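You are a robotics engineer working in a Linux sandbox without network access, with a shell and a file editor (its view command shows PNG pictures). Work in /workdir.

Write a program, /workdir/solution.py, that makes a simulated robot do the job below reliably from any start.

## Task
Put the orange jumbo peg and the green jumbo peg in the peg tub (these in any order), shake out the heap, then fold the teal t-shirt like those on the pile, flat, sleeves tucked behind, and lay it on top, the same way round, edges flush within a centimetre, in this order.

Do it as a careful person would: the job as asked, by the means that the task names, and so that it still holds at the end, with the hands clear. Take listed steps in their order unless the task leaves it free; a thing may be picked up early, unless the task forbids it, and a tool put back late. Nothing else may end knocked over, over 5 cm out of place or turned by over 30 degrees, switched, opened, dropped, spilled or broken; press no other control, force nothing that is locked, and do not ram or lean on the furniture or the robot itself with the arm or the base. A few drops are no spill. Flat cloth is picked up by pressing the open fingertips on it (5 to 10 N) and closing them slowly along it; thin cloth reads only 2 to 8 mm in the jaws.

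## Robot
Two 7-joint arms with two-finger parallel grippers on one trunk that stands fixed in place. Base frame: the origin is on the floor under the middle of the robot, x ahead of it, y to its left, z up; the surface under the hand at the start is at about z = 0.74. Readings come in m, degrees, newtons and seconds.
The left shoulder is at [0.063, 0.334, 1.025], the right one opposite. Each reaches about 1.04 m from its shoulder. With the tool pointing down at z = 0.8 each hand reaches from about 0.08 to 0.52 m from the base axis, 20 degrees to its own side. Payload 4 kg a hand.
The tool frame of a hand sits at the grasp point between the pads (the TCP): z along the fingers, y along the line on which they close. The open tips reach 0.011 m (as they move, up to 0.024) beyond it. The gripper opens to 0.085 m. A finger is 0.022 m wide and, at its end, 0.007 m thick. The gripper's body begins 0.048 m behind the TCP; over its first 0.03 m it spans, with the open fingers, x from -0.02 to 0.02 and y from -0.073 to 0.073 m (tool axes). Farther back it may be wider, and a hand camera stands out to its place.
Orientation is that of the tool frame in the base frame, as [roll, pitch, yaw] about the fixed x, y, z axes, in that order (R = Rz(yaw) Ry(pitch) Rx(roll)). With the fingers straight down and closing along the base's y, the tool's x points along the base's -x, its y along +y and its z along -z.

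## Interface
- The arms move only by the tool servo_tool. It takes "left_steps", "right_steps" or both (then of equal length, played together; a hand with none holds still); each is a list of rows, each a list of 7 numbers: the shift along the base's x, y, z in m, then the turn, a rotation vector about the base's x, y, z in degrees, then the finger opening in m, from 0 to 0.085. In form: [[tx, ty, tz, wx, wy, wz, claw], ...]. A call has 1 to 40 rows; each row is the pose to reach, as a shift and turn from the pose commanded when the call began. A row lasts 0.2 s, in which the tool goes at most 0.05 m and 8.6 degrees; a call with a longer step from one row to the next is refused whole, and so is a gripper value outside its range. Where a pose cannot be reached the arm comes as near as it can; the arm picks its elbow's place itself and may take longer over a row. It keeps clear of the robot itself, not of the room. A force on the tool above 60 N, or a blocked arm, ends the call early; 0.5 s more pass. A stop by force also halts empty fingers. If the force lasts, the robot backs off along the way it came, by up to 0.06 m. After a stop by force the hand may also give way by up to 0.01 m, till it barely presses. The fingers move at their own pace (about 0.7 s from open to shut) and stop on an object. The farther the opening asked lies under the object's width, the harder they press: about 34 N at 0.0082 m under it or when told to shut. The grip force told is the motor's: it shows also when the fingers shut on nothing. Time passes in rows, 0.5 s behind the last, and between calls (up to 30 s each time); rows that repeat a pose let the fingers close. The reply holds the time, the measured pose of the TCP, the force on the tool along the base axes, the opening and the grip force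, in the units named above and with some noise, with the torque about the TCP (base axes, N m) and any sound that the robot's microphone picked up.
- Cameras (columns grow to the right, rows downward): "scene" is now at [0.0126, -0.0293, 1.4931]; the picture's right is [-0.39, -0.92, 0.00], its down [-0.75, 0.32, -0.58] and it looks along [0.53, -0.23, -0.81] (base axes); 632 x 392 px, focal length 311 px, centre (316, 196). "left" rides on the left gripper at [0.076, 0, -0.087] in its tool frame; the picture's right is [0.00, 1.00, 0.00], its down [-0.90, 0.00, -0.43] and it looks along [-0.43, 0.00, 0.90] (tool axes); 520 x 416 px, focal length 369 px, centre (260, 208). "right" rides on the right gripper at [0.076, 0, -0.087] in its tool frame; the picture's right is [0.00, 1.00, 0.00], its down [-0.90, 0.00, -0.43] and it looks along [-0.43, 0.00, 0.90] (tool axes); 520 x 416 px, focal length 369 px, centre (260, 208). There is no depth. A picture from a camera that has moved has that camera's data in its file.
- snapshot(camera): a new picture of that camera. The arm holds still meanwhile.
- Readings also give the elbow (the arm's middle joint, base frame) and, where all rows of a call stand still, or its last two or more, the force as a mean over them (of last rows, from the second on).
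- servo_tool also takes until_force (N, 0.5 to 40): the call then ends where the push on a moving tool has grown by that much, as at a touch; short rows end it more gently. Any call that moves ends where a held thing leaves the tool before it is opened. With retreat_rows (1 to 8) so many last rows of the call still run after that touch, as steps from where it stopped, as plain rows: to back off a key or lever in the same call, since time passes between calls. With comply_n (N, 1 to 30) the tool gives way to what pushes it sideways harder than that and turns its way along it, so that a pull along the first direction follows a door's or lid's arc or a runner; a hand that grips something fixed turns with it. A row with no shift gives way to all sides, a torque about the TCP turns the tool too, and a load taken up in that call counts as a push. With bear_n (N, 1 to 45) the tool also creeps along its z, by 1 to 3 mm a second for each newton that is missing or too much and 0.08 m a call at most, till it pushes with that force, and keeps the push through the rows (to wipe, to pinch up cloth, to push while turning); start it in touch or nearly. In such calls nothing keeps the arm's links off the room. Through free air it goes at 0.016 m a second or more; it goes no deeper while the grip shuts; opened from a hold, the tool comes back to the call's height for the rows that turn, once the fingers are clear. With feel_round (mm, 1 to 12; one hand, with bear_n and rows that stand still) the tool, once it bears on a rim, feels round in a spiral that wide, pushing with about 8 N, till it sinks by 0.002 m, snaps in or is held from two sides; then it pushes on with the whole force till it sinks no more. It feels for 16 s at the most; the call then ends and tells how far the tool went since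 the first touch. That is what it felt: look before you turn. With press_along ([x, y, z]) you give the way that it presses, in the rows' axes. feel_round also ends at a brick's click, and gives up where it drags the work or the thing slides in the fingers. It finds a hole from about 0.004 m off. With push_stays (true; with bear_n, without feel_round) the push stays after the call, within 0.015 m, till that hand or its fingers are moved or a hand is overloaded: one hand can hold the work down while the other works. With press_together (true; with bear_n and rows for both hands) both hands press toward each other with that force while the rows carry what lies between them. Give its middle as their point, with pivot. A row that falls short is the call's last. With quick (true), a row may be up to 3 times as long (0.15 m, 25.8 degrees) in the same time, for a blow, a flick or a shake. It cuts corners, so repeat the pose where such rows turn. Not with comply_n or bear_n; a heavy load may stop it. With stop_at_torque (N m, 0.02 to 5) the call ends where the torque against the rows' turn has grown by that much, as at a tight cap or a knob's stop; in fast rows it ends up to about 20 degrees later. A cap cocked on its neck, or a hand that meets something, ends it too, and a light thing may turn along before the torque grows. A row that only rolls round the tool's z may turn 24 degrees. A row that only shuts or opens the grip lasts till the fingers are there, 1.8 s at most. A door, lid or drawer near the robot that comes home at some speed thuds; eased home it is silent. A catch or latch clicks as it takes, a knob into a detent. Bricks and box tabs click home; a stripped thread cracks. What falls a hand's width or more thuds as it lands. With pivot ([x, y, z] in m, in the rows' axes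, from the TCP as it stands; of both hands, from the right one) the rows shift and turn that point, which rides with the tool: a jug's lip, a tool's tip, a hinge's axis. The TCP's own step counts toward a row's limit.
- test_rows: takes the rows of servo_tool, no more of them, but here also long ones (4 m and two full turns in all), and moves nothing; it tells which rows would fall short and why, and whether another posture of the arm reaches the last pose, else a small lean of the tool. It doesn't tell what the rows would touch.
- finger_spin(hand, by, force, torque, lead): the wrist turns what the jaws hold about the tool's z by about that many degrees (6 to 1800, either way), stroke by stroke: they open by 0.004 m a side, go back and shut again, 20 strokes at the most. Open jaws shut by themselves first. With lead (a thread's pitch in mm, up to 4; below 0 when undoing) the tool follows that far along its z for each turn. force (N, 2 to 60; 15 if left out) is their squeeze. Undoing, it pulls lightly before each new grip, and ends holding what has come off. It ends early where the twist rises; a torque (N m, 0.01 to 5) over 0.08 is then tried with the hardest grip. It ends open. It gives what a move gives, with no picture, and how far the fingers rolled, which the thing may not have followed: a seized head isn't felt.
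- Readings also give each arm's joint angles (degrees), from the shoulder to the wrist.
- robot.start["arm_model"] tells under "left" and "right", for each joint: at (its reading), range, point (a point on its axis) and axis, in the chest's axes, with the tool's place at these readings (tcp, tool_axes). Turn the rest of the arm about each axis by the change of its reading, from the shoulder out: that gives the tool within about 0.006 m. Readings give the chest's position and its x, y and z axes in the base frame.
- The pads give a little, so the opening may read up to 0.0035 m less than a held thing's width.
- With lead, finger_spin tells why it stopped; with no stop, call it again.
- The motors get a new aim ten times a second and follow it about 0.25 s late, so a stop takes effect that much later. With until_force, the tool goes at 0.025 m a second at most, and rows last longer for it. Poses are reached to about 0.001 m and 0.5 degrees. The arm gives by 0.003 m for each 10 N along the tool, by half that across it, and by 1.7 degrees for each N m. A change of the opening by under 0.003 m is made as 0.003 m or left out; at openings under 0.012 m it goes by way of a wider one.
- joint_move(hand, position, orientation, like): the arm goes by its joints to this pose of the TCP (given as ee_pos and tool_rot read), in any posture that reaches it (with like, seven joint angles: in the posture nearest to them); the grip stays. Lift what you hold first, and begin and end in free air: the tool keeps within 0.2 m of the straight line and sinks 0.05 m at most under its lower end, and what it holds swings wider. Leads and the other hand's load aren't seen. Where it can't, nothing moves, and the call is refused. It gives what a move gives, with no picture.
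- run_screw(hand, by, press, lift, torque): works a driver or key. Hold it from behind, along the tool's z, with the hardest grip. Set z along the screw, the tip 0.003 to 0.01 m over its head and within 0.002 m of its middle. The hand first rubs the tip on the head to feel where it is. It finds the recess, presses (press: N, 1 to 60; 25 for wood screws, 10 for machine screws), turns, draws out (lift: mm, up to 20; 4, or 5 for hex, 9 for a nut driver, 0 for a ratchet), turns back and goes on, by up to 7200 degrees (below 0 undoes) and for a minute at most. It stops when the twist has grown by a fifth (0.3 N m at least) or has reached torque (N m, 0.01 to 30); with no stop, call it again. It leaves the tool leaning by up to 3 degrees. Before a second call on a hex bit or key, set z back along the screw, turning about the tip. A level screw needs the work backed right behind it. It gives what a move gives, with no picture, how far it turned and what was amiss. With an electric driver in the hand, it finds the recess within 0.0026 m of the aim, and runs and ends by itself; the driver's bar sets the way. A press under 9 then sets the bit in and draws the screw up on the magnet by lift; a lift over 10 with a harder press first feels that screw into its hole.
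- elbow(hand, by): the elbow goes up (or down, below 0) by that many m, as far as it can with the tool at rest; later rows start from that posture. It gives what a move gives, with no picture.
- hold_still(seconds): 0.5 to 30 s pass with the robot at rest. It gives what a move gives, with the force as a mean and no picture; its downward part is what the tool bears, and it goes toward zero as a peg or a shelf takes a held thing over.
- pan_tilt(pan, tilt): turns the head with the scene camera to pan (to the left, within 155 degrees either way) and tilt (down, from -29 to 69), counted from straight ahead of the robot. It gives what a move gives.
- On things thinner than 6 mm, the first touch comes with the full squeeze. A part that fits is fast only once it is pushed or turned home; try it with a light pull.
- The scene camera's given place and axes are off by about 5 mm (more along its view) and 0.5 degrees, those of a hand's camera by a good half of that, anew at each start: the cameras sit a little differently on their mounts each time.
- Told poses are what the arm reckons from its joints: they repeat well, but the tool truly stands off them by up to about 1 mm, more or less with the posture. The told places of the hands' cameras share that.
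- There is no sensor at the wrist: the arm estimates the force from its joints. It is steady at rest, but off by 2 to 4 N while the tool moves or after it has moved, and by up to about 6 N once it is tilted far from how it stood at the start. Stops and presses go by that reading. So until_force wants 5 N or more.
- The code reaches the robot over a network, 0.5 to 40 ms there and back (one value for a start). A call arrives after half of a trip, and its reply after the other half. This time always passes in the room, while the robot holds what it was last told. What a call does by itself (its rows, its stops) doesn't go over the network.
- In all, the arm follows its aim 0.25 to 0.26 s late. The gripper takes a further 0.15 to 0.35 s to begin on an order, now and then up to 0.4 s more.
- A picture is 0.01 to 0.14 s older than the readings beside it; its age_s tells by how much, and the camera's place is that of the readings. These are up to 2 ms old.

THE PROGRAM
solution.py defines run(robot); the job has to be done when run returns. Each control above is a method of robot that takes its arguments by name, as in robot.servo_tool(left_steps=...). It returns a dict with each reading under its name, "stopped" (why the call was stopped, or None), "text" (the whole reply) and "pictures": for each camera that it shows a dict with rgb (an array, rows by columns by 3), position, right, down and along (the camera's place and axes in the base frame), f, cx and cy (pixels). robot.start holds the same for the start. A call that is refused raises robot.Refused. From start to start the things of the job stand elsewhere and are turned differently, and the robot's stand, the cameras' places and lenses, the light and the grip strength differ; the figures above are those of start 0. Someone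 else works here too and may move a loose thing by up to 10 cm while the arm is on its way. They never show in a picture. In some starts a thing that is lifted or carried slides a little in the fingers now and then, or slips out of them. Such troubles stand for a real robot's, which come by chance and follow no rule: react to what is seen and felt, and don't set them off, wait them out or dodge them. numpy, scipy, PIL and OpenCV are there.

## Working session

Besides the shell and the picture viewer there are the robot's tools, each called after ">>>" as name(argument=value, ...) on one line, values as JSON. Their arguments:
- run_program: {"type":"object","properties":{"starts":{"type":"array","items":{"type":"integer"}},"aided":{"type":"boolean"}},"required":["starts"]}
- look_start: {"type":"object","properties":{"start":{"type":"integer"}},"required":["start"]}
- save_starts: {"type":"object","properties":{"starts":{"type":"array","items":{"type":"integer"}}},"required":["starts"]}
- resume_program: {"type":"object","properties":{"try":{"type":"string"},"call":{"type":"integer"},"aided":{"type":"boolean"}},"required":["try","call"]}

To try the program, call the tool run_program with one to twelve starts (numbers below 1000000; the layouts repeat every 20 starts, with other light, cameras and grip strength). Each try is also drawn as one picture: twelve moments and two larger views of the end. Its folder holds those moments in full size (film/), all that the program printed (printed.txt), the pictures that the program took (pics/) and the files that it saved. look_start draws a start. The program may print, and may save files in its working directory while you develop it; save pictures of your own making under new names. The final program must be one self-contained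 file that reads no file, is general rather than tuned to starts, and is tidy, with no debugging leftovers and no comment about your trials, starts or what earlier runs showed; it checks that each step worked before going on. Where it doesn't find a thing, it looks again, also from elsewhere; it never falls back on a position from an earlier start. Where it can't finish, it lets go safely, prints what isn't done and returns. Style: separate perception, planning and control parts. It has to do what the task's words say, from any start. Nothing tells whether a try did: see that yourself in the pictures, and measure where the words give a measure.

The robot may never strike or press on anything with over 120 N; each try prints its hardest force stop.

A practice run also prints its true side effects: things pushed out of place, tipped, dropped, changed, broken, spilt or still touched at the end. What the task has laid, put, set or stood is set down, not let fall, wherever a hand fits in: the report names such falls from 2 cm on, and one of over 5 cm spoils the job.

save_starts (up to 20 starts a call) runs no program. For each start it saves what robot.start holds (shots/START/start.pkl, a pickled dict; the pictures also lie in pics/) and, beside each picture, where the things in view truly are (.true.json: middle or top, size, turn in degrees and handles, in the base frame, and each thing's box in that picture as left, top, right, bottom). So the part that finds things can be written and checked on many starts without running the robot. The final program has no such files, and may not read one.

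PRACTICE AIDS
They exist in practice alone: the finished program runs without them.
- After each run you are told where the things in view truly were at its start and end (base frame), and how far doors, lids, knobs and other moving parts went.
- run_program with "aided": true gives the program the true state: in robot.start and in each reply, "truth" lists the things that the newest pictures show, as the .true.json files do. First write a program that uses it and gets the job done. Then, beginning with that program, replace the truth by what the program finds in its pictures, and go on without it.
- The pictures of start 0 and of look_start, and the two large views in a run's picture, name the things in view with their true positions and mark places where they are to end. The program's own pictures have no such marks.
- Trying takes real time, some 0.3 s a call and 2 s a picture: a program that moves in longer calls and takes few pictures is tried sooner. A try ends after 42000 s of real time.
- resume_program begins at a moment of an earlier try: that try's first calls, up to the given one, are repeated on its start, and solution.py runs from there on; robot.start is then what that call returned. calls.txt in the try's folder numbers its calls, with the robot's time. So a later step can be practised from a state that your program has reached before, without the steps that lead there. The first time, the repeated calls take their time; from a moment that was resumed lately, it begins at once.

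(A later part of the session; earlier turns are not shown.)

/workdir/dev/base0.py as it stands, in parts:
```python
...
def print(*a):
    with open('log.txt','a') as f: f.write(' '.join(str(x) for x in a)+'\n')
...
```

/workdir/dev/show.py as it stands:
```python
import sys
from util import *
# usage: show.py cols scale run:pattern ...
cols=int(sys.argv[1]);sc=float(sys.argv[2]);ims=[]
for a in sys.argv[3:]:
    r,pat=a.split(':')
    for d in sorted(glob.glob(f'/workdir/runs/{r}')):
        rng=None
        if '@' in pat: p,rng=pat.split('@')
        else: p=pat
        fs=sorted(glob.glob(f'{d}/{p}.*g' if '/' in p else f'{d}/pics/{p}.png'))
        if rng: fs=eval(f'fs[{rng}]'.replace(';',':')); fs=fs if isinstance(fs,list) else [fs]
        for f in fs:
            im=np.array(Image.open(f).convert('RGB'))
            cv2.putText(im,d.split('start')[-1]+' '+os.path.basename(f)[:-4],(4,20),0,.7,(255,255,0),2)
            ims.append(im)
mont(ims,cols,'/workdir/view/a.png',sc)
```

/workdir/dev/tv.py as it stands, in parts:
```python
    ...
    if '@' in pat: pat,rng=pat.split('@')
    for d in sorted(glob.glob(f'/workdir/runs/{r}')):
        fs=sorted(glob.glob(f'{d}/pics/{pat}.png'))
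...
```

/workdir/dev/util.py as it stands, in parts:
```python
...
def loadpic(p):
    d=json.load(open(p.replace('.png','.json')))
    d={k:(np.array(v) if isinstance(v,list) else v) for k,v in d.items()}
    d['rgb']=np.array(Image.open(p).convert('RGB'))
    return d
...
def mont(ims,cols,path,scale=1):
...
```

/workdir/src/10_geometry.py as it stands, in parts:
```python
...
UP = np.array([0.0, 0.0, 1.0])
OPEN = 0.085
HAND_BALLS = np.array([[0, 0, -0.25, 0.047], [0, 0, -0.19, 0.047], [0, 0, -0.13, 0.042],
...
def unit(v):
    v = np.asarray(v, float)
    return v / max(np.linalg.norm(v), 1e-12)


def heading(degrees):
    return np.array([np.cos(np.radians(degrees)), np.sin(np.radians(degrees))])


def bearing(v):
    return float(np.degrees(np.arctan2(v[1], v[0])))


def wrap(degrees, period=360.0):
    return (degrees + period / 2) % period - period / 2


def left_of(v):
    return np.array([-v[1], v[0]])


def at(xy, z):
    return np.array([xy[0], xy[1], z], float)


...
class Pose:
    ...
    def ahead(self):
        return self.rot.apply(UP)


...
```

>>> run_program(starts=[0,1,3,5,6,7,10,11,13,14,15,17])

```text
start 0: the program ran to its end; ended at 29 s after 15 calls; force stops 0; side effects: none; picture: runs/014_start0/film.png
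truly, at the start (base frame, m): jumbo peg middle [0.471, -0.426, 0.756], turned -91.0 degrees; peg tub top [0.573, -0.437, 0.752], turned -96.0 degrees; jumbo peg middle [0.4, -0.403, 0.756], turned 130.0 degrees; teal t-shirt middle [0.523, -0.099, 0.775], its own corners (two of the hem, then the upper outer ends) [[0.567, -0.107, 0.741], [0.517, -0.126, 0.742], [0.408, -0.109, 0.741], [0.563, -0.042, 0.741]], the middle of its top edge [0.494, -0.099, 0.796], 18% lying open; small wooden board middle [0.513, -0.43, 0.744], turned -96.0 degrees; peg tub middle [0.573, -0.437, 0.77], turned -96.0 degrees; folded pink t-shirt middle [0.398, 0.175, 0.771], turned -88.0 degrees; folded yellow t-shirt middle [0.408, 0.179, 0.75], turned -89.0 degrees
truly, at the end (base frame, m): jumbo peg middle [0.471, -0.426, 0.756], turned -91.0 degrees; peg tub top [0.573, -0.437, 0.752], turned -96.0 degrees; jumbo peg middle [0.4, -0.403, 0.756], turned 130.0 degrees; teal t-shirt middle [0.523, -0.099, 0.775], its own corners (two of the hem, then the upper outer ends) [[0.567, -0.107, 0.741], [0.517, -0.126, 0.742], [0.408, -0.109, 0.741], [0.563, -0.042, 0.741]], the middle of its top edge [0.494, -0.099, 0.796], 18% lying open; peg tub middle [0.573, -0.437, 0.77], turned -96.0 degrees; small wooden board middle [0.513, -0.43, 0.744], turned -96.0 degrees

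start 1: the program ran to its end; ended at 29 s after 15 calls; force stops 0; side effects: none; picture: runs/014_start1/film.png
truly, at the start (base frame, m): jumbo peg middle [0.475, -0.389, 0.756], turned -81.0 degrees; peg tub top [0.577, -0.381, 0.752], turned -86.0 degrees; jumbo peg middle [0.418, -0.393, 0.756], turned -92.0 degrees; teal t-shirt middle [0.523, -0.099, 0.775], its own corners (two of the hem, then the upper outer ends) [[0.567, -0.107, 0.741], [0.517, -0.126, 0.742], [0.408, -0.109, 0.741], [0.563, -0.042, 0.741]], the middle of its top edge [0.494, -0.099, 0.796], 18% lying open; folded pink t-shirt middle [0.397, 0.182, 0.771], turned -89.0 degrees; folded yellow t-shirt middle [0.405, 0.184, 0.75], turned -91.0 degrees; small wooden board middle [0.517, -0.386, 0.744], turned -86.0 degrees; peg tub middle [0.577, -0.381, 0.77], turned -86.0 degrees
truly, at the end (base frame, m): jumbo peg middle [0.475, -0.389, 0.756], turned -81.0 degrees; peg tub top [0.577, -0.381, 0.752], turned -86.0 degrees; jumbo peg middle [0.418, -0.393, 0.756], turned -92.0 degrees; teal t-shirt middle [0.523, -0.099, 0.775], its own corners (two of the hem, then the upper outer ends) [[0.567, -0.107, 0.741], [0.517, -0.126, 0.742], [0.408, -0.109, 0.741], [0.563, -0.042, 0.741]], the middle of its top edge [0.494, -0.099, 0.796], 18% lying open; peg tub middle [0.577, -0.381, 0.77], turned -86.0 degrees; small wooden board middle [0.517, -0.386, 0.744], turned -86.0 degrees

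start 3: the program ran to its end; ended at 27 s after 15 calls; force stops 0; side effects: none; picture: runs/014_start3/film.png
truly, at the start (base frame, m): jumbo peg middle [0.479, -0.388, 0.756], turned -91.0 degrees; peg tub top [0.581, -0.398, 0.752], turned -96.0 degrees; jumbo peg middle [0.421, -0.382, 0.756], turned -102.0 degrees; teal t-shirt middle [0.519, -0.103, 0.772], its own corners (two of the hem, then the upper outer ends) [[0.515, -0.024, 0.741], [0.524, -0.096, 0.741], [0.421, -0.152, 0.741], [0.596, -0.048, 0.741]], the middle of its top edge [0.497, -0.187, 0.745], 21% lying open; folded pink t-shirt middle [0.403, 0.15, 0.771], turned -96.0 degrees; folded yellow t-shirt middle [0.41, 0.146, 0.75], turned -98.0 degrees; small wooden board middle [0.521, -0.392, 0.744], turned -96.0 degrees
truly, at the end (base frame, m): jumbo peg middle [0.479, -0.388, 0.756], turned -91.0 degrees; peg tub top [0.581, -0.398, 0.752], turned -96.0 degrees; jumbo peg middle [0.421, -0.382, 0.756], turned -102.0 degrees; teal t-shirt middle [0.519, -0.103, 0.772], its own corners (two of the hem, then the upper outer ends) [[0.515, -0.024, 0.741], [0.524, -0.096, 0.741], [0.421, -0.152, 0.741], [0.596, -0.048, 0.741]], the middle of its top edge [0.497, -0.187, 0.745], 21% lying open; peg tub middle [0.581, -0.398, 0.77], turned -96.0 degrees; small wooden board middle [0.521, -0.392, 0.744], turned -96.0 degrees

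start 5: the program ran to its end; ended at 28 s after 15 calls; force stops 0; side effects: none; picture: runs/014_start5/film.png
truly, at the start (base frame, m): jumbo peg middle [0.541, -0.339, 0.756], turned -91.0 degrees; peg tub top [0.643, -0.35, 0.752], turned -96.0 degrees; jumbo peg middle [0.484, -0.333, 0.756], turned -102.0 degrees; teal t-shirt middle [0.551, -0.047, 0.772], its own corners (two of the hem, then the upper outer ends) [[0.555, -0.126, 0.741], [0.546, -0.054, 0.741], [0.649, 0.002, 0.741], [0.474, -0.102, 0.741]], the middle of its top edge [0.573, 0.037, 0.745], 20% lying open; folded pink t-shirt middle [0.456, 0.208, 0.771], turned -90.0 degrees; folded yellow t-shirt middle [0.464, 0.209, 0.75], turned -91.0 degrees; small wooden board middle [0.583, -0.343, 0.744], turned -96.0 degrees; peg tub middle [0.643, -0.35, 0.77], turned -96.0 degrees
truly, at the end (base frame, m): jumbo peg middle [0.541, -0.339, 0.756], turned -91.0 degrees; peg tub top [0.643, -0.35, 0.752], turned -96.0 degrees; jumbo peg middle [0.484, -0.333, 0.756], turned -102.0 degrees; teal t-shirt middle [0.551, -0.047, 0.772], its own corners (two of the hem, then the upper outer ends) [[0.555, -0.126, 0.741], [0.546, -0.054, 0.741], [0.649, 0.002, 0.741], [0.474, -0.102, 0.741]], the middle of its top edge [0.573, 0.037, 0.745], 20% lying open; small wooden board middle [0.583, -0.343, 0.744], turned -96.0 degrees; peg tub middle [0.643, -0.35, 0.77], turned -96.0 degrees

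start 6: the program ran to its end; ended at 29 s after 15 calls; force stops 0; side effects: none; picture: runs/014_start6/film.png
truly, at the start (base frame, m): jumbo peg middle [0.463, -0.515, 0.756], turned -88.0 degrees; peg tub top [0.565, -0.521, 0.752], turned -93.0 degrees; jumbo peg middle [0.405, -0.512, 0.756], turned -99.0 degrees; teal t-shirt middle [0.497, -0.15, 0.775], its own corners (two of the hem, then the upper outer ends) [[0.453, -0.143, 0.741], [0.503, -0.123, 0.742], [0.613, -0.141, 0.741], [0.457, -0.208, 0.741]], the middle of its top edge [0.527, -0.151, 0.796], 18% lying open; peg tub middle [0.565, -0.521, 0.77], turned -93.0 degrees; small wooden board middle [0.505, -0.518, 0.744], turned -93.0 degrees; folded pink t-shirt middle [0.397, 0.131, 0.771], turned -89.0 degrees; folded yellow t-shirt middle [0.405, 0.133, 0.75], turned -91.0 degrees
truly, at the end (base frame, m): jumbo peg middle [0.463, -0.515, 0.756], turned -88.0 degrees; peg tub top [0.565, -0.521, 0.752], turned -93.0 degrees; jumbo peg middle [0.405, -0.512, 0.756], turned -99.0 degrees; teal t-shirt middle [0.497, -0.15, 0.775], its own corners (two of the hem, then the upper outer ends) [[0.453, -0.143, 0.741], [0.503, -0.123, 0.742], [0.613, -0.141, 0.741], [0.457, -0.208, 0.741]], the middle of its top edge [0.527, -0.151, 0.796], 18% lying open; peg tub middle [0.565, -0.521, 0.77], turned -93.0 degrees; small wooden board middle [0.505, -0.518, 0.744], turned -93.0 degrees

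start 7: the program ran to its end; ended at 28 s after 15 calls; force stops 0; side effects: none; picture: runs/014_start7/film.png
truly, at the start (base frame, m): jumbo peg middle [0.475, -0.486, 0.756], turned -70.0 degrees; peg tub top [0.573, -0.459, 0.752], turned -75.0 degrees; jumbo peg middle [0.419, -0.502, 0.756], turned -81.0 degrees; teal t-shirt middle [0.519, -0.103, 0.772], its own corners (two of the hem, then the upper outer ends) [[0.515, -0.024, 0.741], [0.524, -0.096, 0.741], [0.421, -0.152, 0.741], [0.596, -0.048, 0.741]], the middle of its top edge [0.497, -0.187, 0.745], 21% lying open; small wooden board middle [0.515, -0.475, 0.744], turned -75.0 degrees; peg tub middle [0.573, -0.459, 0.77], turned -75.0 degrees; folded pink t-shirt middle [0.397, 0.181, 0.771], turned -89.0 degrees; folded yellow t-shirt middle [0.405, 0.183, 0.75], turned -91.0 degrees
truly, at the end (base frame, m): jumbo peg middle [0.475, -0.486, 0.756], turned -70.0 degrees; peg tub top [0.573, -0.459, 0.752], turned -75.0 degrees; jumbo peg middle [0.419, -0.502, 0.756], turned -81.0 degrees; teal t-shirt middle [0.519, -0.103, 0.772], its own corners (two of the hem, then the upper outer ends) [[0.515, -0.024, 0.741], [0.524, -0.096, 0.741], [0.421, -0.152, 0.741], [0.596, -0.048, 0.741]], the middle of its top edge [0.497, -0.187, 0.745], 21% lying open; peg tub middle [0.573, -0.459, 0.77], turned -75.0 degrees; small wooden board middle [0.515, -0.475, 0.744], turned -75.0 degrees

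start 10: the program ran to its end; ended at 27 s after 15 calls; force stops 0; side effects: none; picture: runs/014_start10/film.png
truly, at the start (base frame, m): jumbo peg middle [0.624, -0.428, 0.756], turned -76.0 degrees; peg tub top [0.725, -0.413, 0.752], turned -81.0 degrees; jumbo peg middle [0.567, -0.437, 0.756], turned -87.0 degrees; teal t-shirt middle [0.651, -0.047, 0.772], its own corners (two of the hem, then the upper outer ends) [[0.655, -0.126, 0.741], [0.646, -0.054, 0.741], [0.749, 0.003, 0.741], [0.574, -0.102, 0.741]], the middle of its top edge [0.673, 0.037, 0.745], 20% lying open; small wooden board middle [0.666, -0.422, 0.744], turned -81.0 degrees; folded pink t-shirt middle [0.549, 0.176, 0.771], turned -85.0 degrees; peg tub middle [0.725, -0.413, 0.77], turned -81.0 degrees; folded yellow t-shirt middle [0.559, 0.181, 0.75], turned -87.0 degrees
truly, at the end (base frame, m): jumbo peg middle [0.624, -0.428, 0.756], turned -76.0 degrees; peg tub top [0.725, -0.413, 0.752], turned -81.0 degrees; jumbo peg middle [0.567, -0.437, 0.756], turned -87.0 degrees; teal t-shirt middle [0.651, -0.047, 0.772], its own corners (two of the hem, then the upper outer ends) [[0.655, -0.126, 0.741], [0.646, -0.054, 0.741], [0.749, 0.003, 0.741], [0.574, -0.102, 0.741]], the middle of its top edge [0.673, 0.037, 0.745], 20% lying open; small wooden board middle [0.666, -0.422, 0.744], turned -81.0 degrees; peg tub middle [0.725, -0.413, 0.77], turned -81.0 degrees

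start 11: the program ran to its end; ended at 26 s after 15 calls; force stops 0; side effects: none; picture: runs/014_start11/film.png
truly, at the start (base frame, m): jumbo peg middle [0.596, -0.279, 0.756], turned -78.0 degrees; peg tub top [0.697, -0.267, 0.752], turned -83.0 degrees; jumbo peg middle [0.523, -0.269, 0.756], turned -54.0 degrees; teal t-shirt middle [0.597, 0.05, 0.775], its own corners (two of the hem, then the upper outer ends) [[0.553, 0.057, 0.741], [0.603, 0.077, 0.742], [0.713, 0.06, 0.741], [0.557, -0.008, 0.741]], the middle of its top edge [0.627, 0.05, 0.796], 18% lying open; small wooden board middle [0.637, -0.274, 0.744], turned -83.0 degrees; peg tub middle [0.697, -0.267, 0.77], turned -83.0 degrees; folded pink t-shirt middle [0.512, 0.329, 0.771], turned -84.0 degrees; folded yellow t-shirt middle [0.521, 0.336, 0.75], turned -85.0 degrees
truly, at the end (base frame, m): jumbo peg middle [0.596, -0.279, 0.756], turned -78.0 degrees; peg tub top [0.697, -0.267, 0.752], turned -83.0 degrees; jumbo peg middle [0.523, -0.269, 0.756], turned -54.0 degrees; teal t-shirt middle [0.597, 0.05, 0.775], its own corners (two of the hem, then the upper outer ends) [[0.553, 0.057, 0.741], [0.603, 0.077, 0.742], [0.713, 0.06, 0.741], [0.557, -0.008, 0.741]], the middle of its top edge [0.627, 0.05, 0.796], 18% lying open; small wooden board middle [0.637, -0.274, 0.744], turned -83.0 degrees; peg tub middle [0.697, -0.267, 0.77], turned -83.0 degrees

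start 13: the program ran to its end; ended at 30 s after 15 calls; force stops 0; side effects: none; picture: runs/014_start13/film.png
truly, at the start (base frame, m): jumbo peg middle [0.617, -0.307, 0.756], turned -93.0 degrees; peg tub top [0.718, -0.321, 0.752], turned -98.0 degrees; jumbo peg middle [0.56, -0.298, 0.756], turned -104.0 degrees; teal t-shirt middle [0.673, 0.051, 0.775], its own corners (two of the hem, then the upper outer ends) [[0.717, 0.043, 0.741], [0.667, 0.024, 0.742], [0.557, 0.041, 0.741], [0.713, 0.108, 0.741]], the middle of its top edge [0.644, 0.051, 0.796], 18% lying open; small wooden board middle [0.658, -0.313, 0.744], turned -98.0 degrees; folded pink t-shirt middle [0.578, 0.317, 0.771], turned -88.0 degrees; peg tub middle [0.718, -0.321, 0.77], turned -98.0 degrees; folded yellow t-shirt middle [0.587, 0.32, 0.75], turned -90.0 degrees
truly, at the end (base frame, m): jumbo peg middle [0.617, -0.307, 0.756], turned -93.0 degrees; peg tub top [0.718, -0.321, 0.752], turned -98.0 degrees; jumbo peg middle [0.56, -0.298, 0.756], turned -104.0 degrees; teal t-shirt middle [0.673, 0.051, 0.775], its own corners (two of the hem, then the upper outer ends) [[0.717, 0.043, 0.741], [0.667, 0.024, 0.742], [0.557, 0.041, 0.741], [0.713, 0.108, 0.741]], the middle of its top edge [0.644, 0.051, 0.796], 18% lying open; small wooden board middle [0.658, -0.313, 0.744], turned -98.0 degrees; peg tub middle [0.718, -0.321, 0.77], turned -98.0 degrees

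start 14: the program ran to its end; ended at 28 s after 15 calls; force stops 0; side effects: none; picture: runs/014_start14/film.png
truly, at the start (base frame, m): jumbo peg middle [0.618, -0.53, 0.756], turned -77.0 degrees; peg tub top [0.718, -0.515, 0.752], turned -82.0 degrees; jumbo peg middle [0.56, -0.539, 0.756], turned -88.0 degrees; teal t-shirt middle [0.673, -0.15, 0.775], its own corners (two of the hem, then the upper outer ends) [[0.717, -0.157, 0.741], [0.667, -0.177, 0.742], [0.557, -0.159, 0.741], [0.713, -0.092, 0.741]], the middle of its top edge [0.644, -0.149, 0.796], 18% lying open; folded pink t-shirt middle [0.547, 0.131, 0.771], turned -89.0 degrees; small wooden board middle [0.659, -0.524, 0.744], turned -82.0 degrees; folded yellow t-shirt middle [0.555, 0.133, 0.75], turned -91.0 degrees; peg tub middle [0.718, -0.515, 0.77], turned -82.0 degrees
truly, at the end (base frame, m): jumbo peg middle [0.618, -0.53, 0.756], turned -77.0 degrees; peg tub top [0.718, -0.515, 0.752], turned -82.0 degrees; jumbo peg middle [0.56, -0.539, 0.756], turned -88.0 degrees; teal t-shirt middle [0.673, -0.15, 0.775], its own corners (two of the hem, then the upper outer ends) [[0.717, -0.157, 0.741], [0.667, -0.177, 0.742], [0.557, -0.159, 0.741], [0.713, -0.092, 0.741]], the middle of its top edge [0.644, -0.149, 0.796], 18% lying open; small wooden board middle [0.659, -0.524, 0.744], turned -82.0 degrees; peg tub middle [0.718, -0.515, 0.77], turned -82.0 degrees

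start 15: the program ran to its end; ended at 25 s after 15 calls; force stops 0; side effects: none; picture: runs/014_start15/film.png
truly, at the start (base frame, m): jumbo peg middle [0.633, -0.253, 0.756], turned -100.0 degrees; peg tub top [0.732, -0.279, 0.752], turned -105.0 degrees; jumbo peg middle [0.577, -0.238, 0.756], turned -111.0 degrees; teal t-shirt middle [0.647, 0.05, 0.775], its own corners (two of the hem, then the upper outer ends) [[0.603, 0.057, 0.741], [0.653, 0.077, 0.742], [0.763, 0.06, 0.741], [0.607, -0.008, 0.741]], the middle of its top edge [0.677, 0.05, 0.796], 18% lying open; small wooden board middle [0.674, -0.264, 0.744], turned -105.0 degrees; peg tub middle [0.732, -0.279, 0.77], turned -105.0 degrees; folded pink t-shirt middle [0.545, 0.291, 0.771], turned -90.0 degrees; folded yellow t-shirt middle [0.553, 0.292, 0.75], turned -92.0 degrees
truly, at the end (base frame, m): jumbo peg middle [0.633, -0.253, 0.756], turned -100.0 degrees; peg tub top [0.732, -0.279, 0.752], turned -105.0 degrees; jumbo peg middle [0.577, -0.238, 0.756], turned -111.0 degrees; teal t-shirt middle [0.647, 0.05, 0.775], its own corners (two of the hem, then the upper outer ends) [[0.603, 0.057, 0.741], [0.653, 0.077, 0.742], [0.763, 0.06, 0.741], [0.607, -0.008, 0.741]], the middle of its top edge [0.677, 0.05, 0.796], 18% lying open; small wooden board middle [0.674, -0.264, 0.744], turned -105.0 degrees; peg tub middle [0.732, -0.279, 0.77], turned -105.0 degrees

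start 17: the program ran to its end; ended at 29 s after 15 calls; force stops 0; side effects: none; picture: runs/014_start17/film.png
truly, at the start (base frame, m): jumbo peg middle [0.598, -0.492, 0.756], turned -102.0 degrees; peg tub top [0.695, -0.522, 0.752], turned -107.0 degrees; jumbo peg middle [0.543, -0.475, 0.756], turned -113.0 degrees; teal t-shirt middle [0.597, -0.15, 0.775], its own corners (two of the hem, then the upper outer ends) [[0.553, -0.143, 0.741], [0.603, -0.123, 0.742], [0.713, -0.141, 0.741], [0.557, -0.208, 0.741]], the middle of its top edge [0.627, -0.151, 0.796], 18% lying open; small wooden board middle [0.638, -0.505, 0.744], turned -107.0 degrees; peg tub middle [0.695, -0.522, 0.77], turned -107.0 degrees; folded pink t-shirt middle [0.497, 0.131, 0.771], turned -89.0 degrees; folded yellow t-shirt middle [0.505, 0.133, 0.75], turned -91.0 degrees
truly, at the end (base frame, m): jumbo peg middle [0.598, -0.492, 0.756], turned -102.0 degrees; peg tub top [0.695, -0.522, 0.752], turned -107.0 degrees; jumbo peg middle [0.543, -0.475, 0.756], turned -113.0 degrees; teal t-shirt middle [0.597, -0.15, 0.775], its own corners (two of the hem, then the upper outer ends) [[0.553, -0.143, 0.741], [0.603, -0.123, 0.742], [0.713, -0.141, 0.741], [0.557, -0.208, 0.741]], the middle of its top edge [0.627, -0.151, 0.796], 18% lying open; small wooden board middle [0.638, -0.505, 0.744], turned -107.0 degrees; peg tub middle [0.695, -0.522, 0.77], turned -107.0 degrees
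```

```bash
cd /workdir/dev; ls ../runs/014_start0/pics/*.png; python3 show.py 4 0.75 '014_start*:*right@2'
```

```text
../runs/014_start0/pics/000_left.png
../runs/014_start0/pics/000_right.png
../runs/014_start0/pics/000_scene.png
../runs/014_start0/pics/006_scene.png
../runs/014_start0/pics/008_right.png
../runs/014_start0/pics/010_right.png
../runs/014_start0/pics/014_left.png
../runs/014_start0/pics/016_left.png
../runs/014_start0/pics/019_left.png
```

View /workdir/view/a.png

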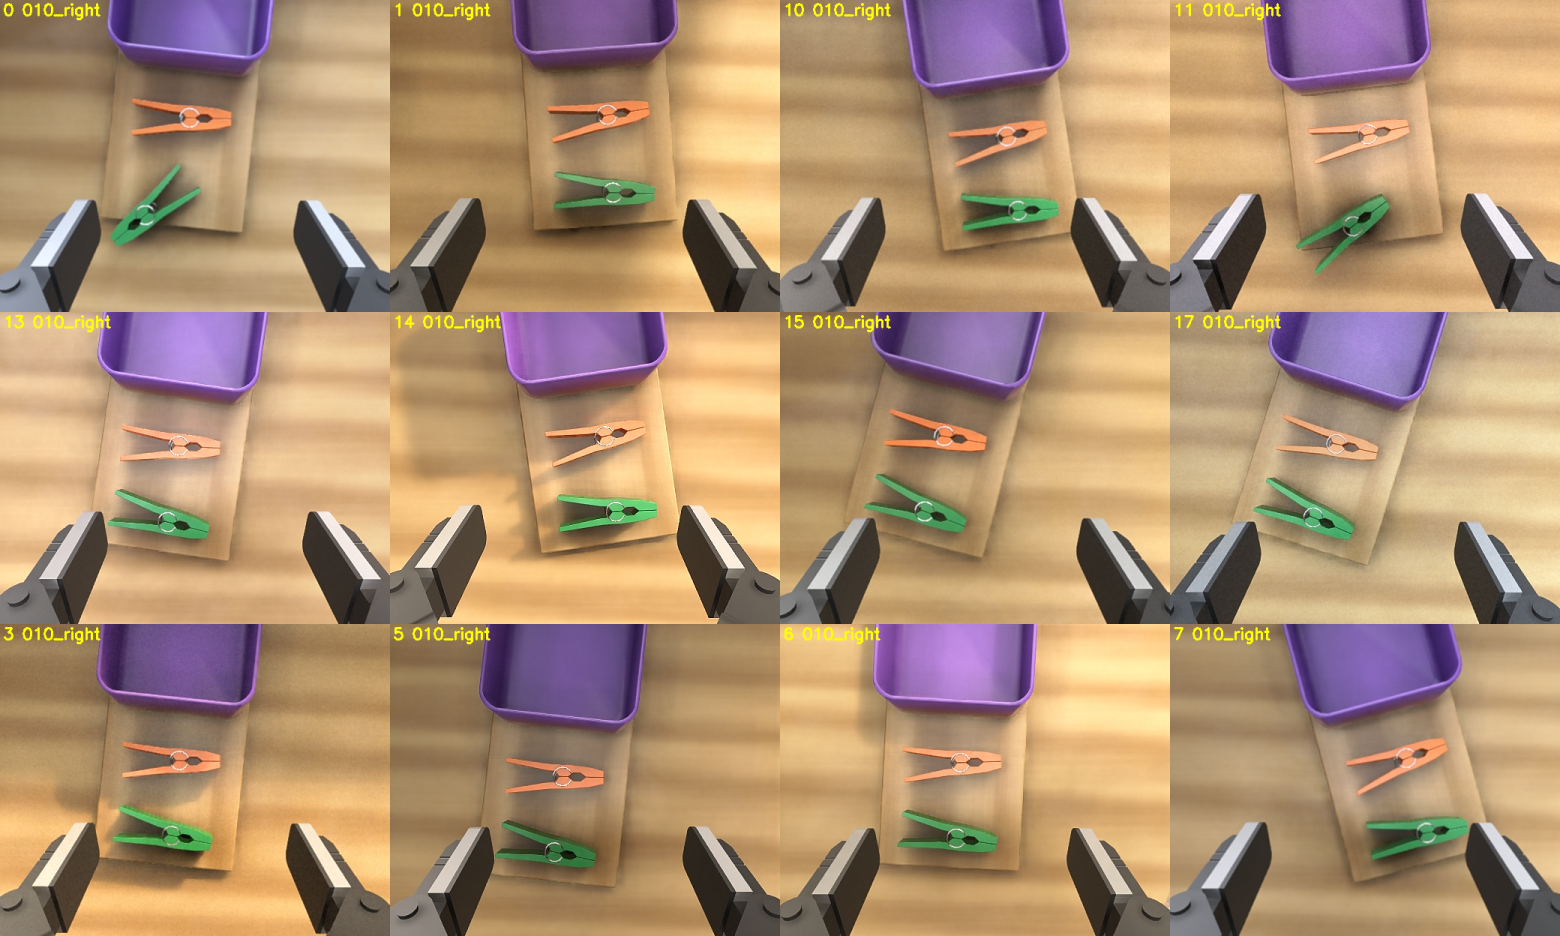

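```bash
cd /workdir/dev; python3 show.py 4 0.75 '014_start[0367]:014_left' '014_start1[0347]:014_left' '014_start[03]:019_left' '014_start1[15]:019_left'
```

```text
(no output)
```

View /workdir/view/a.png

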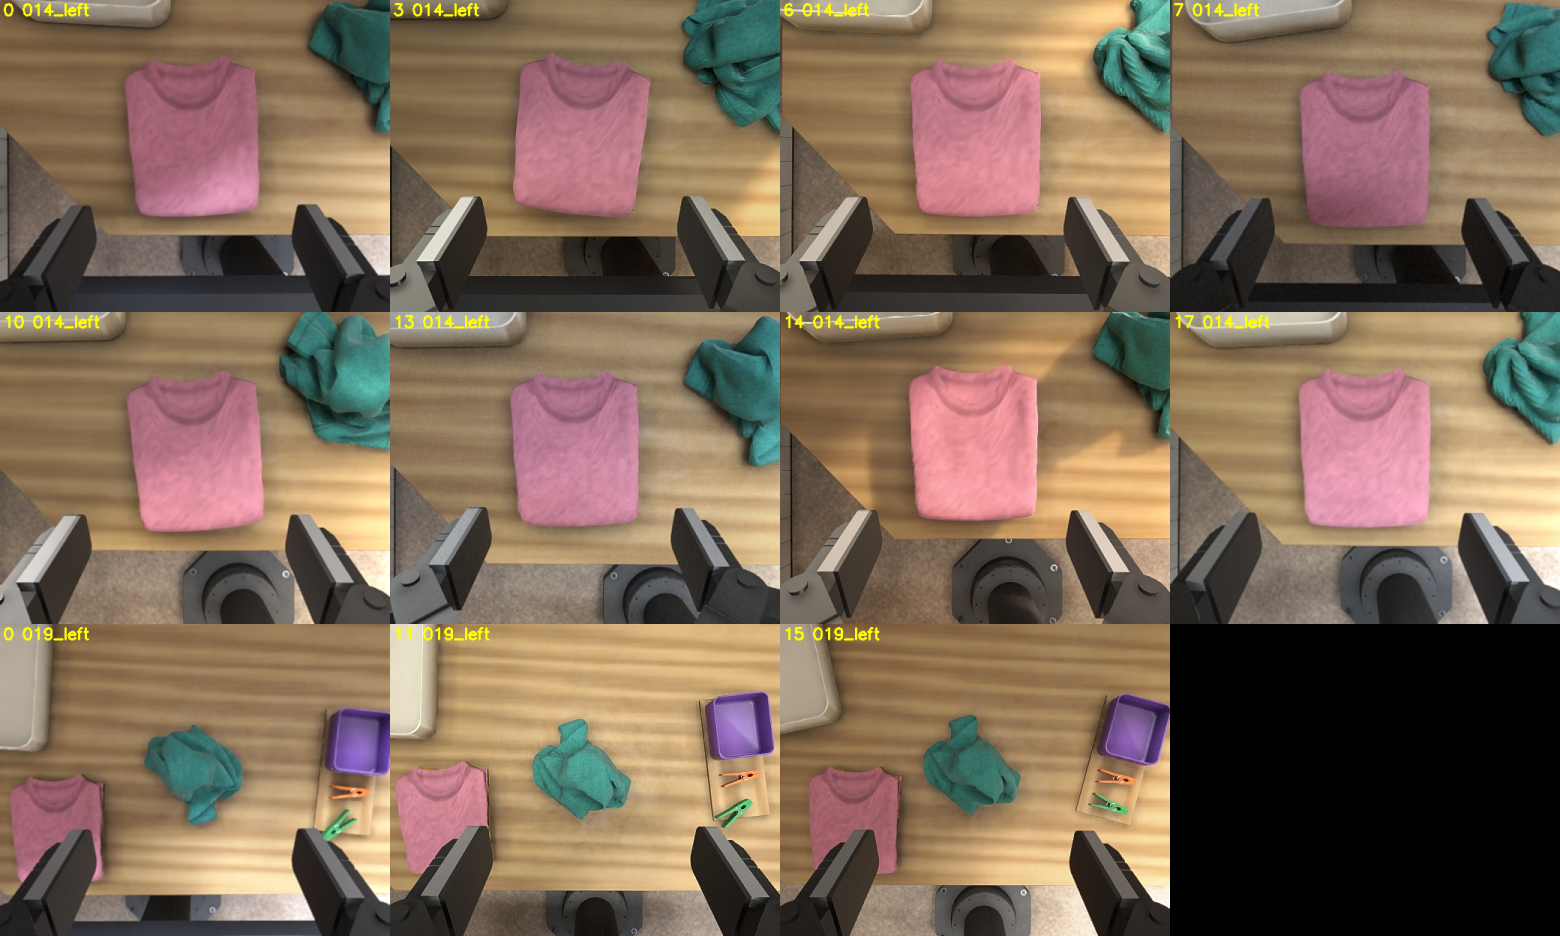

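```bash
cd /workdir; cat > src/20_perception.py <<'EOF'
# ---------------------------------------------------------------- perception

# hue range in degrees, least saturation, least brightness
COLOURS = {"teal": (152, 205, 0.18, 0.03), "pink": (312, 370, 0.16, 0.15), "purple": (245, 305, 0.18, 0.1),
           "green": (95, 150, 0.3, 0.1), "yellow": (36, 70, 0.35, 0.2)}

# A t-shirt's body as (across, along) from the middle of its collar, and the room that its sleeves may take.
SHIRT_WIDTH, SHIRT_LENGTH, NECK_HALF = 0.32, 0.425, 0.054
HALF_BODY = np.array([[0, 0.018], [0.03, 0.014], [NECK_HALF, 0], [0.138, 0.053], [0.16, 0.18], [0.16, SHIRT_LENGTH]])
BODY = np.vstack([HALF_BODY, HALF_BODY[::-1] * [-1, 1]])
SLEEVES = np.array([[0.13, 0.04], [0.27, 0.04], [0.27, 0.23], [-0.27, 0.23], [-0.27, 0.04], [-0.13, 0.04]])


class View:
    """One picture with its camera."""

    def __init__(self, picture, on_hand):
        self.rgb = np.asarray(picture["rgb"], np.float32) / 255
        self.position = np.array(picture["position"], float)
        self.axes = np.array([picture["right"], picture["down"], picture["along"]], float)
        self.f, self.centre = float(picture["f"]), np.array([picture["cx"], picture["cy"]], float)
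        self.on_hand = on_hand

    def sample(self, points):
        """The colours at points in the room, and which of them are in the picture and clear of the open fingers."""
        local = (points - self.position) @ self.axes.T
        flat = local[..., :2] / np.maximum(local[..., 2:], 1e-3)
        pixels = (self.centre - 0.5 + self.f * flat).astype(np.float32)
        seen = np.all((pixels >= 0) & (pixels <= np.array(self.rgb.shape[1::-1]) - 1), -1)
        if self.on_hand:
            seen &= (np.abs(flat[..., 0]) < 0.33) | (flat[..., 1] < 0.13)
        return cv2.remap(self.rgb, pixels, None, cv2.INTER_LINEAR), seen


class Map:
    """A view laid out on a plane: a level one, or with axes given, any other."""

    def __init__(self, view, centre, half, cell, axes=((1, 0, 0), (0, 1, 0))):
        axes = np.array(axes, float)
        self.cell, self.corner = cell, axes @ centre - half
        steps = np.arange(-half, half, cell)
        self.rgb, self.seen = view.sample(centre + np.stack(np.meshgrid(steps, steps), -1) @ axes)
        self.hue, self.saturation, self.brightness = cv2.split(cv2.cvtColor(
            cv2.GaussianBlur(self.rgb, (0, 0), 0.7), cv2.COLOR_RGB2HSV))

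    def coloured(self, name):
        low, high, saturation, brightness = COLOURS[name]
        return (((self.hue - low) % 360 <= high - low) & (self.saturation >= saturation)
                & (self.brightness >= brightness))

    def points(self, mask):
        return self.corner + self.cell * np.argwhere(mask)[:, ::-1]

    def cells(self, points):
        return (np.asarray(points) - self.corner) / self.cell

    def read(self, field, points):
        return ndimage.map_coordinates(field, self.cells(points).T[::-1], order=1, mode="nearest")

    def disc(self, radius):
        return cv2.getStructuringElement(cv2.MORPH_ELLIPSE, (2 * max(1, round(radius / self.cell)) + 1,) * 2)

    def blobs(self, mask, least_area, bridge):
        """The patches of a mask with their holes filled, largest first."""
        mask = cv2.morphologyEx(mask.astype(np.uint8), cv2.MORPH_CLOSE, self.disc(bridge))
        labels, count = ndimage.label(ndimage.binary_fill_holes(mask))
        areas = np.bincount(labels.ravel(), minlength=count + 1)[1:] * self.cell ** 2
        return [labels == k + 1 for k in np.argsort(-areas) if areas[k] >= least_area]

    def whole(self, mask):
        """Whether all of a patch is in view."""
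        inside = np.pad(self.seen[1:-1, 1:-1], 1)
        return bool(inside[ndimage.binary_dilation(mask)].all())


class Box:
    """A rectangle on a level: its length runs along ahead."""

    def __init__(self, points, ahead):
        self.ahead, self.left = unit(ahead), left_of(unit(ahead))
        local = points @ np.array([self.ahead, self.left]).T
        low, high = np.percentile(local, [0.05, 99.95], 0)
        self.length, self.width = high - low
        self.centre = (low + high) / 2 @ np.array([self.ahead, self.left])

    def local(self, points):
        return (np.asarray(points) - self.centre) @ np.array([self.ahead, self.left]).T

    def place(self, along, across):
        return self.centre + along * self.ahead + across * self.left


def tightest_box(points):
    _, (first, second), angle = cv2.minAreaRect(points.astype(np.float32))
    return Box(points, heading(angle if first >= second else angle + 90))


def side_edges(local, stations, thickness=0.012):
    """The right and left ends of points, given as (along, across), at each station along them."""
    bands = [local[np.abs(local[:, 0] - s) <= thickness / 2, 1] for s in stations]
    return np.array([(b.min(), b.max()) if len(b) else (np.nan, np.nan) for b in bands])


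def squared_box(points, ahead):
    """The box round a folded garment, turned to the line midway between its sides."""
    box = Box(points, ahead)
    for _ in range(2):
        stations = np.linspace(-0.36, 0.36, 13) * box.length
        middles = side_edges(box.local(points), stations).mean(1)
        known = np.isfinite(middles)
        if known.sum() > 2:
            box = Box(points, box.ahead + np.polyfit(stations[known], middles[known], 1)[0] * box.left)
    return box


def neck_notch(box, points):
    """How deep the far end of a box's contents is cut out in the middle."""
    local = box.local(points)[:, ::-1]
    ends = side_edges(local, np.arange(-0.07, 0.0701, 0.005), 0.006)[:, 1]
    return float(min(np.nanmax(ends[:10]), np.nanmax(ends[-10:])) - np.nanmin(ends[10:-10]))


def find_patch(view, colour, near, z, half, least_area, cell=0.002):
    """The points of the largest patch of a colour, and whether all of it is in view; (None, False) if there is none."""
    plan = Map(view, at(near, z), half, cell)
    patches = plan.blobs(plan.coloured(colour), least_area, 0.003)
    return (plan.points(patches[0]), plan.whole(patches[0])) if patches else (None, False)


def pile_box(points):
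    """The box of the pile's top shirt, with ahead toward its collar."""
    box = squared_box(points, tightest_box(points).ahead)
    return max(box, Box(points, -box.ahead), key=lambda b: neck_notch(b, points))


def find_peg(view, colour, near, z=TABLE + 0.02, half=0.3):
    """The box of a peg, centred where its bulk is, or None. Orange is told from wood by being redder than what is round it."""
    plan = Map(view, at(near, z), half, 0.001)
    if colour == "orange":
        warm = (plan.hue < 60) & (plan.saturation > 0.25) & (plan.brightness > 0.12)
        hue = np.where(warm, plan.hue, 40).astype(np.uint8)
        surround = np.minimum(cv2.medianBlur(hue, 71), 36).astype(np.float32)
        mask = warm & (plan.hue > 6) & (plan.hue < np.minimum(surround - 4.5, 30)) & (plan.saturation > 0.38)
    else:
        mask = plan.coloured(colour)
    mask = cv2.morphologyEx(mask.astype(np.uint8), cv2.MORPH_OPEN, np.ones((2, 2), np.uint8)) > 0
    best = None
    for patch in plan.blobs(mask, 0.0003, 0.003)[:12]:
        points = plan.points(patch)
        box = Box(points, np.linalg.eigh(np.cov(points.T))[1][:, 1])
        box.centre = points.mean(0)
        vivid = np.median(plan.saturation[patch & mask]) - np.median(plan.hue[patch & mask]) / 50 * (colour == "orange")
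        score = vivid - abs(box.length - 0.077) / 0.03 - abs(box.width - 0.028) / 0.05
        if 0.055 < box.length < 0.1 and 0.011 < box.width < 0.045 and (best is None or score > best[0]):
            best = (score, box)
    return best and best[1]


def shows_print(plan, mask):
    """Whether the print of the shirt's front is seen on a patch of cloth."""
    inner = cv2.erode(mask.astype(np.uint8), plan.disc(0.008)) > 0
    return (inner & plan.coloured("yellow")).sum() * plan.cell ** 2 > 0.0008


class Cloth:
    """The shirt as it lies, seen from above."""

    def __init__(self, view, near, z=TABLE + 0.006, half=0.5):
        self.map = Map(view, at(near, z), half, 0.002)
        teal = cv2.morphologyEx(self.map.coloured("teal").astype(np.uint8), cv2.MORPH_OPEN, np.ones((2, 2), np.uint8))
        patches = self.map.blobs(teal, 0.006, 0.003)
        self.found = bool(patches)
        if self.found:
            self.mask = patches[0]
            self.points = self.map.points(self.mask)
            self.area = len(self.points) * self.map.cell ** 2
            self.whole = self.map.whole(self.mask)
            self.front_up = shows_print(self.map, self.mask)
            self.depth = self.map.cell * (ndimage.distance_transform_edt(self.mask)
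                                          - ndimage.distance_transform_edt(~self.mask))

    def extreme(self, way, near=None, within=np.inf):
        """The point of the cloth that lies farthest along a way, of those near a place."""
        points = self.points
        if near is not None:
            apart = np.linalg.norm(points - near, axis=1)
            points = points[apart <= max(within, apart.min() + 0.01)]
        reach = points @ unit(way)
        return points[reach > reach.max() - 0.003].mean(0)

    def outward(self, point):
        """The way out of the cloth at a point of its edge."""
        return unit(point - self.points[np.linalg.norm(self.points - point, axis=1) < 0.045].mean(0))


def along_outline(corners, step=0.008):
    return np.vstack([np.linspace(a, b, int(np.linalg.norm(b - a) / step) + 2)[:-1]
                      for a, b in zip(corners[:-1], corners[1:])])


class ShirtFit:
    """The best match of a flat t-shirt to the cloth: collar is the middle of its top, down the way to its hem."""

    HEM = along_outline(np.array([[0.16, 0.26], [0.16, SHIRT_LENGTH], [-0.16, SHIRT_LENGTH], [-0.16, 0.26]]))
    TOP = along_outline(np.vstack([HALF_BODY[3:0:-1] * [-1, 1], HALF_BODY[:4]]))

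    def __init__(self, cloth):
        self.cloth = cloth
        self.cell, self.corner = 0.004, np.array([-0.4, -0.2])
        self.body, self.outside = self.templates()
        self.inner = np.argwhere(self.body[::2, ::2] > 0.5)[:, ::-1] * 2 * self.cell + self.corner
        self.sparse = cloth.map.corner + 4 * cloth.map.cell * np.argwhere(cloth.mask[::4, ::4])[:, ::-1]
        fits = [optimize.minimize(lambda x: -self.score(x), start, method="Nelder-Mead",
                                  options={"initial_simplex": start + np.vstack([np.zeros(3), np.diag([0.015, 0.015, 6])]),
                                           "xatol": 5e-4, "fatol": 1e-4, "maxfev": 200}) for start in self.guesses()]
        best = min(fits, key=lambda fit: fit.fun).x
        self.collar, self.down = best[:2], heading(best[2])
        self.cover, self.spill, self.hem, self.top = self.measures(best)

    def templates(self):
        body, sleeves = (cv2.fillPoly(np.zeros((200, 200), np.float32),
                                      [np.round((shape - self.corner) / self.cell * 16).astype(np.int32)], 1, shift=4)
                         for shape in (BODY, SLEEVES))
        return body, cv2.GaussianBlur(1 - np.maximum(body, sleeves), (0, 0), 1)

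    @staticmethod
    def axes(angle):
        return np.array([left_of(heading(angle)), heading(angle)])

    def measures(self, pose):
        """The shares of the body that are covered, of cloth beyond the shirt, and of hem and top on the cloth's edge."""
        axes = self.axes(pose[2])
        inner, hem, top = (self.cloth.map.read(self.cloth.depth, pose[:2] + part @ axes)
                           for part in (self.inner, self.HEM, self.TOP))
        local = ((self.sparse - pose[:2]) @ axes.T - self.corner) / self.cell
        spill = ndimage.map_coordinates(self.outside, local.T[::-1], order=1, cval=1).sum() / len(self.inner)
        return (np.clip(0.5 + inner / 0.008, 0, 1).mean(), spill,
                np.mean(1 / (1 + (hem / 0.015) ** 2)), np.mean(1 / (1 + (top / 0.008) ** 2)))

    def score(self, pose):
        cover, spill, hem, top = self.measures(pose)
        return cover - 1.5 * spill + 0.35 * hem + 0.15 * top

    def guesses(self):
        """The likeliest poses among those that put the hem at the cloth's far end, for each way."""
        poses = []
        for angle in range(0, 360, 10):
            axes = self.axes(angle)
            local = self.sparse @ axes.T
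            end = np.percentile(local[:, 1], 98)
            middle = np.median(local[local[:, 1] > end - 0.15, 0])
            poses.append(np.r_[np.array([middle, end + 0.008 - SHIRT_LENGTH]) @ axes, angle])
        scores = np.array([self.score(pose) for pose in poses])
        peaks = np.flatnonzero((scores >= np.roll(scores, 1)) & (scores >= np.roll(scores, -1)))
        return [poses[k] for k in peaks[np.argsort(-scores[peaks])[:4]]]

    def place(self, across, along):
        return self.collar + across * left_of(self.down) + along * self.down

    def local(self, points):
        return (points - self.collar) @ np.array([left_of(self.down), self.down]).T


EOF
sed -i 's/^OPEN = 0.085$/OPEN = 0.085\nTABLE = 0.74/' src/10_geometry.py
cat > dev/lib.py <<'EOF'
from util import *
import runpy
_s=''.join(open(f).read() for f in sorted(glob.glob('/workdir/src/*.py')))
exec(compile(_s,'src','exec'),globals())
def V(f): return View(loadpic(f),'scene' not in f)
def pics(pat): return sorted(glob.glob('/workdir/runs/'+pat+'.png'))
def truth(n): return json.load(open(f'/workdir/shots/{n%20}/pics/000_scene.true.json'))['things']
def disp(m): return np.ascontiguousarray((np.clip(m.rgb,0,1)*255).astype('u1').transpose(1,0,2)[::-1,::-1])
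def px(m,P):
    c=m.cells(np.atleast_2d(P));n=m.rgb.shape[0];return np.round(np.c_[n-1-c[:,1],n-1-c[:,0]]).astype(np.int32)
def drawfit(c,f,label=''):
    im=disp(c.map);e=(c.mask^ndimage.binary_erosion(c.mask)).T[::-1,::-1];im[e]=(255,255,255)
    if f:
        cv2.polylines(im,[px(c.map,[f.place(*p) for p in BODY])],True,(255,0,0))
        cv2.putText(im,f'c{f.cover:.2f} s{f.spill:.2f} h{f.hem:.2f} t{f.top:.2f}',(4,40),0,.6,(255,255,0),2)
    cv2.putText(im,label+f' A{c.area:.3f} {"F" if c.front_up else ""} {"" if c.whole else "cut"}',(4,18),0,.6,(255,255,0),2)
    return im
EOF
cd dev; cat > t.py <<'EOF'
from lib import *
import time
for n in [0,1,3,5,6,7,10,11,13,14,15,17]:
    T=truth(n);pg=sorted([t for t in T if t['name']=='jumbo peg'],key=lambda t:-t['centre'][0]);pk=[t for t in T if 'pink' in t['name']][0];tb=[t for t in T if t['name']=='peg tub'][0]
    out=f'{n:2d}'
    for f in ('008','010'):
        v=V(f'/workdir/runs/014_start{n}/pics/{f}_right.png')
        for col,t in zip(('orange','green'),pg):
            b=find_peg(v,col,v.position[:2])
            out+=' NONE' if b is None else f" {(1000*(b.centre-t['centre'][:2])).round().astype(int)}{wrap(bearing(b.ahead)-t['yaw'],180):.0f}/{b.length*1000:.0f}"
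    v=V(f'/workdir/runs/014_start{n}/pics/008_right.png');P,w=find_patch(v,'purple',v.position[:2],0.79,0.3,0.004);b=tightest_box(P)
    out+=f" tub{(1000*(b.centre-(tb.get('centre') or tb['top'])[:2])).round().astype(int)} {b.length:.3f} {b.width:.3f} {wrap(bearing(b.ahead)-tb['yaw'],180):.0f}"
    for f in ('014','016'):
        v=V(f'/workdir/runs/014_start{n}/pics/{f}_left.png');P,w=find_patch(v,'pink',v.position[:2],0.772,0.3,0.01,0.001);b=pile_box(P)
        out+=f" pile{(1000*(b.centre-pk['centre'][:2])).round().astype(int)} {b.length:.3f} {b.width:.3f} {wrap(bearing(b.ahead)-pk['yaw']-90):.1f} {neck_notch(b,P):.3f} {int(w)}"
    print(out)
ims=[]
for f in pics('00[6-9]*/pics/*right')[-5:]+pics('01[01]*/pics/*right')[-4:]:
    v=V(f)
    if v.position[2]<1.2: continue
    c=Cloth(v,v.position[:2]+[0.05,0],half=0.4)
    if not c.found: continue
    t=time.time();ft=ShirtFit(c);print(time.time()-t)
    ims.append(drawfit(c,ft,f[14:17]))
mont(ims,4,'../view/a.png')
EOF
python3 t.py
```

```text
 0 [ 1 -3]-0/81 [-3  1]-0/78 [ 2 -4]-1/82 [-4  2]-2/79 tub[-1 -3] 0.130 0.113 90 pile[-4  0] 0.221 0.182 1.8 0.011 1 pile[-3 -5] 0.232 0.197 10.1 0.004 0
 1 [ 4 -3]0/80 [ 1 -6]2/76 [ 4 -4]0/82 [ 0 -7]1/79 tub[ 4 -3] 0.128 0.111 -90 pile[-3 -1] 0.216 0.179 1.1 0.011 1 pile[-2 -7] 0.229 0.194 10.6 0.003 0
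 3 [ 2 -2]1/79 [ 2 -3]0/75 [ 2 -2]-1/80 [ 1 -2]-0/77 tub[ 1 -2] 0.125 0.110 -90 pile[1 1] 0.219 0.181 0.5 0.011 1 pile[ 2 -6] 0.234 0.201 12.5 0.001 0
 5 [-1 -4]0/80 [-3 -6]0/76 [ 0 -5]0/80 [-3 -6]1/78 tub[-2 -2] 0.126 0.110 -90 pile[-1 -1] 0.220 0.182 1.0 0.011 1 pile[ 1 -6] 0.232 0.196 9.5 0.005 0
 6 [-2 -8]11/77 [ 0 -4]0/75 [-1 -2]-0/79 [-2 -4]-0/77 tub[0 0] 0.126 0.109 90 pile[-2  2] 0.218 0.180 0.9 0.011 1 pile[ 0 -3] 0.227 0.191 7.5 0.005 0
 7 [ 2 -6]3/81 [ 1 -6]0/77 [ 3 -8]0/80 [ 0 -5]2/79 tub[ 2 -4] 0.129 0.113 -90 pile[-2 -2] 0.218 0.180 0.7 0.011 1 pile[  1 -10] 0.232 0.196 11.5 0.002 0
10 [ 2 -4]0/79 [ 2 -5]-0/76 [ 1 -5]-1/78 [-1 -4]0/77 tub[ 1 -4] 0.126 0.110 89 pile[-4  2] 0.219 0.181 0.6 0.011 1 pile[-2 -2] 0.227 0.191 6.5 0.006 0
11 [ 4 -2]1/80 [12 -7]-11/78 [11 -3]-7/81 [ 5 -2]-0/79 tub[ 4 -1] 0.128 0.111 90 pile[-4 -5] 0.220 0.182 1.3 0.010 1 pile[ -2 -10] 0.235 0.199 12.4 0.002 0
13 NONE [ -2 -11]-0/76 NONE [-2 -8]1/79 tub[ 1 -6] 0.128 0.112 90 pile[-2  0] 0.213 0.177 0.5 0.011 1 pile[ 2 -9] 0.228 0.195 12.1 0.001 0
14 NONE [ 4 -3]1/76 NONE [ 2 -1]2/78 tub[ 5 -1] 0.126 0.110 -90 pile[-2  0] 0.215 0.178 0.5 0.011 1 pile[ 2 -8] 0.228 0.194 10.8 0.002 0
15 [-1 -3]1/81 [-3 -5]0/77 [-1 -4]-0/82 [-4 -5]0/80 tub[-1 -2] 0.128 0.111 -90 pile[-6 -1] 0.218 0.180 0.7 0.011 1 pile[-4 -5] 0.230 0.196 9.1 0.004 0
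17 [-2  4]4/79 [-5  0]-0/76 [-3  1]-1/81 [-6  0]0/80 tub[-2  2] 0.129 0.112 90 pile[-3  2] 0.221 0.182 0.6 0.011 1 pile[-1 -2] 0.232 0.197 8.8 0.004 0
0.09841012954711914
0.12766551971435547
0.09919524192810059
0.10859966278076172
0.14495563507080078
0.13661980628967285
```

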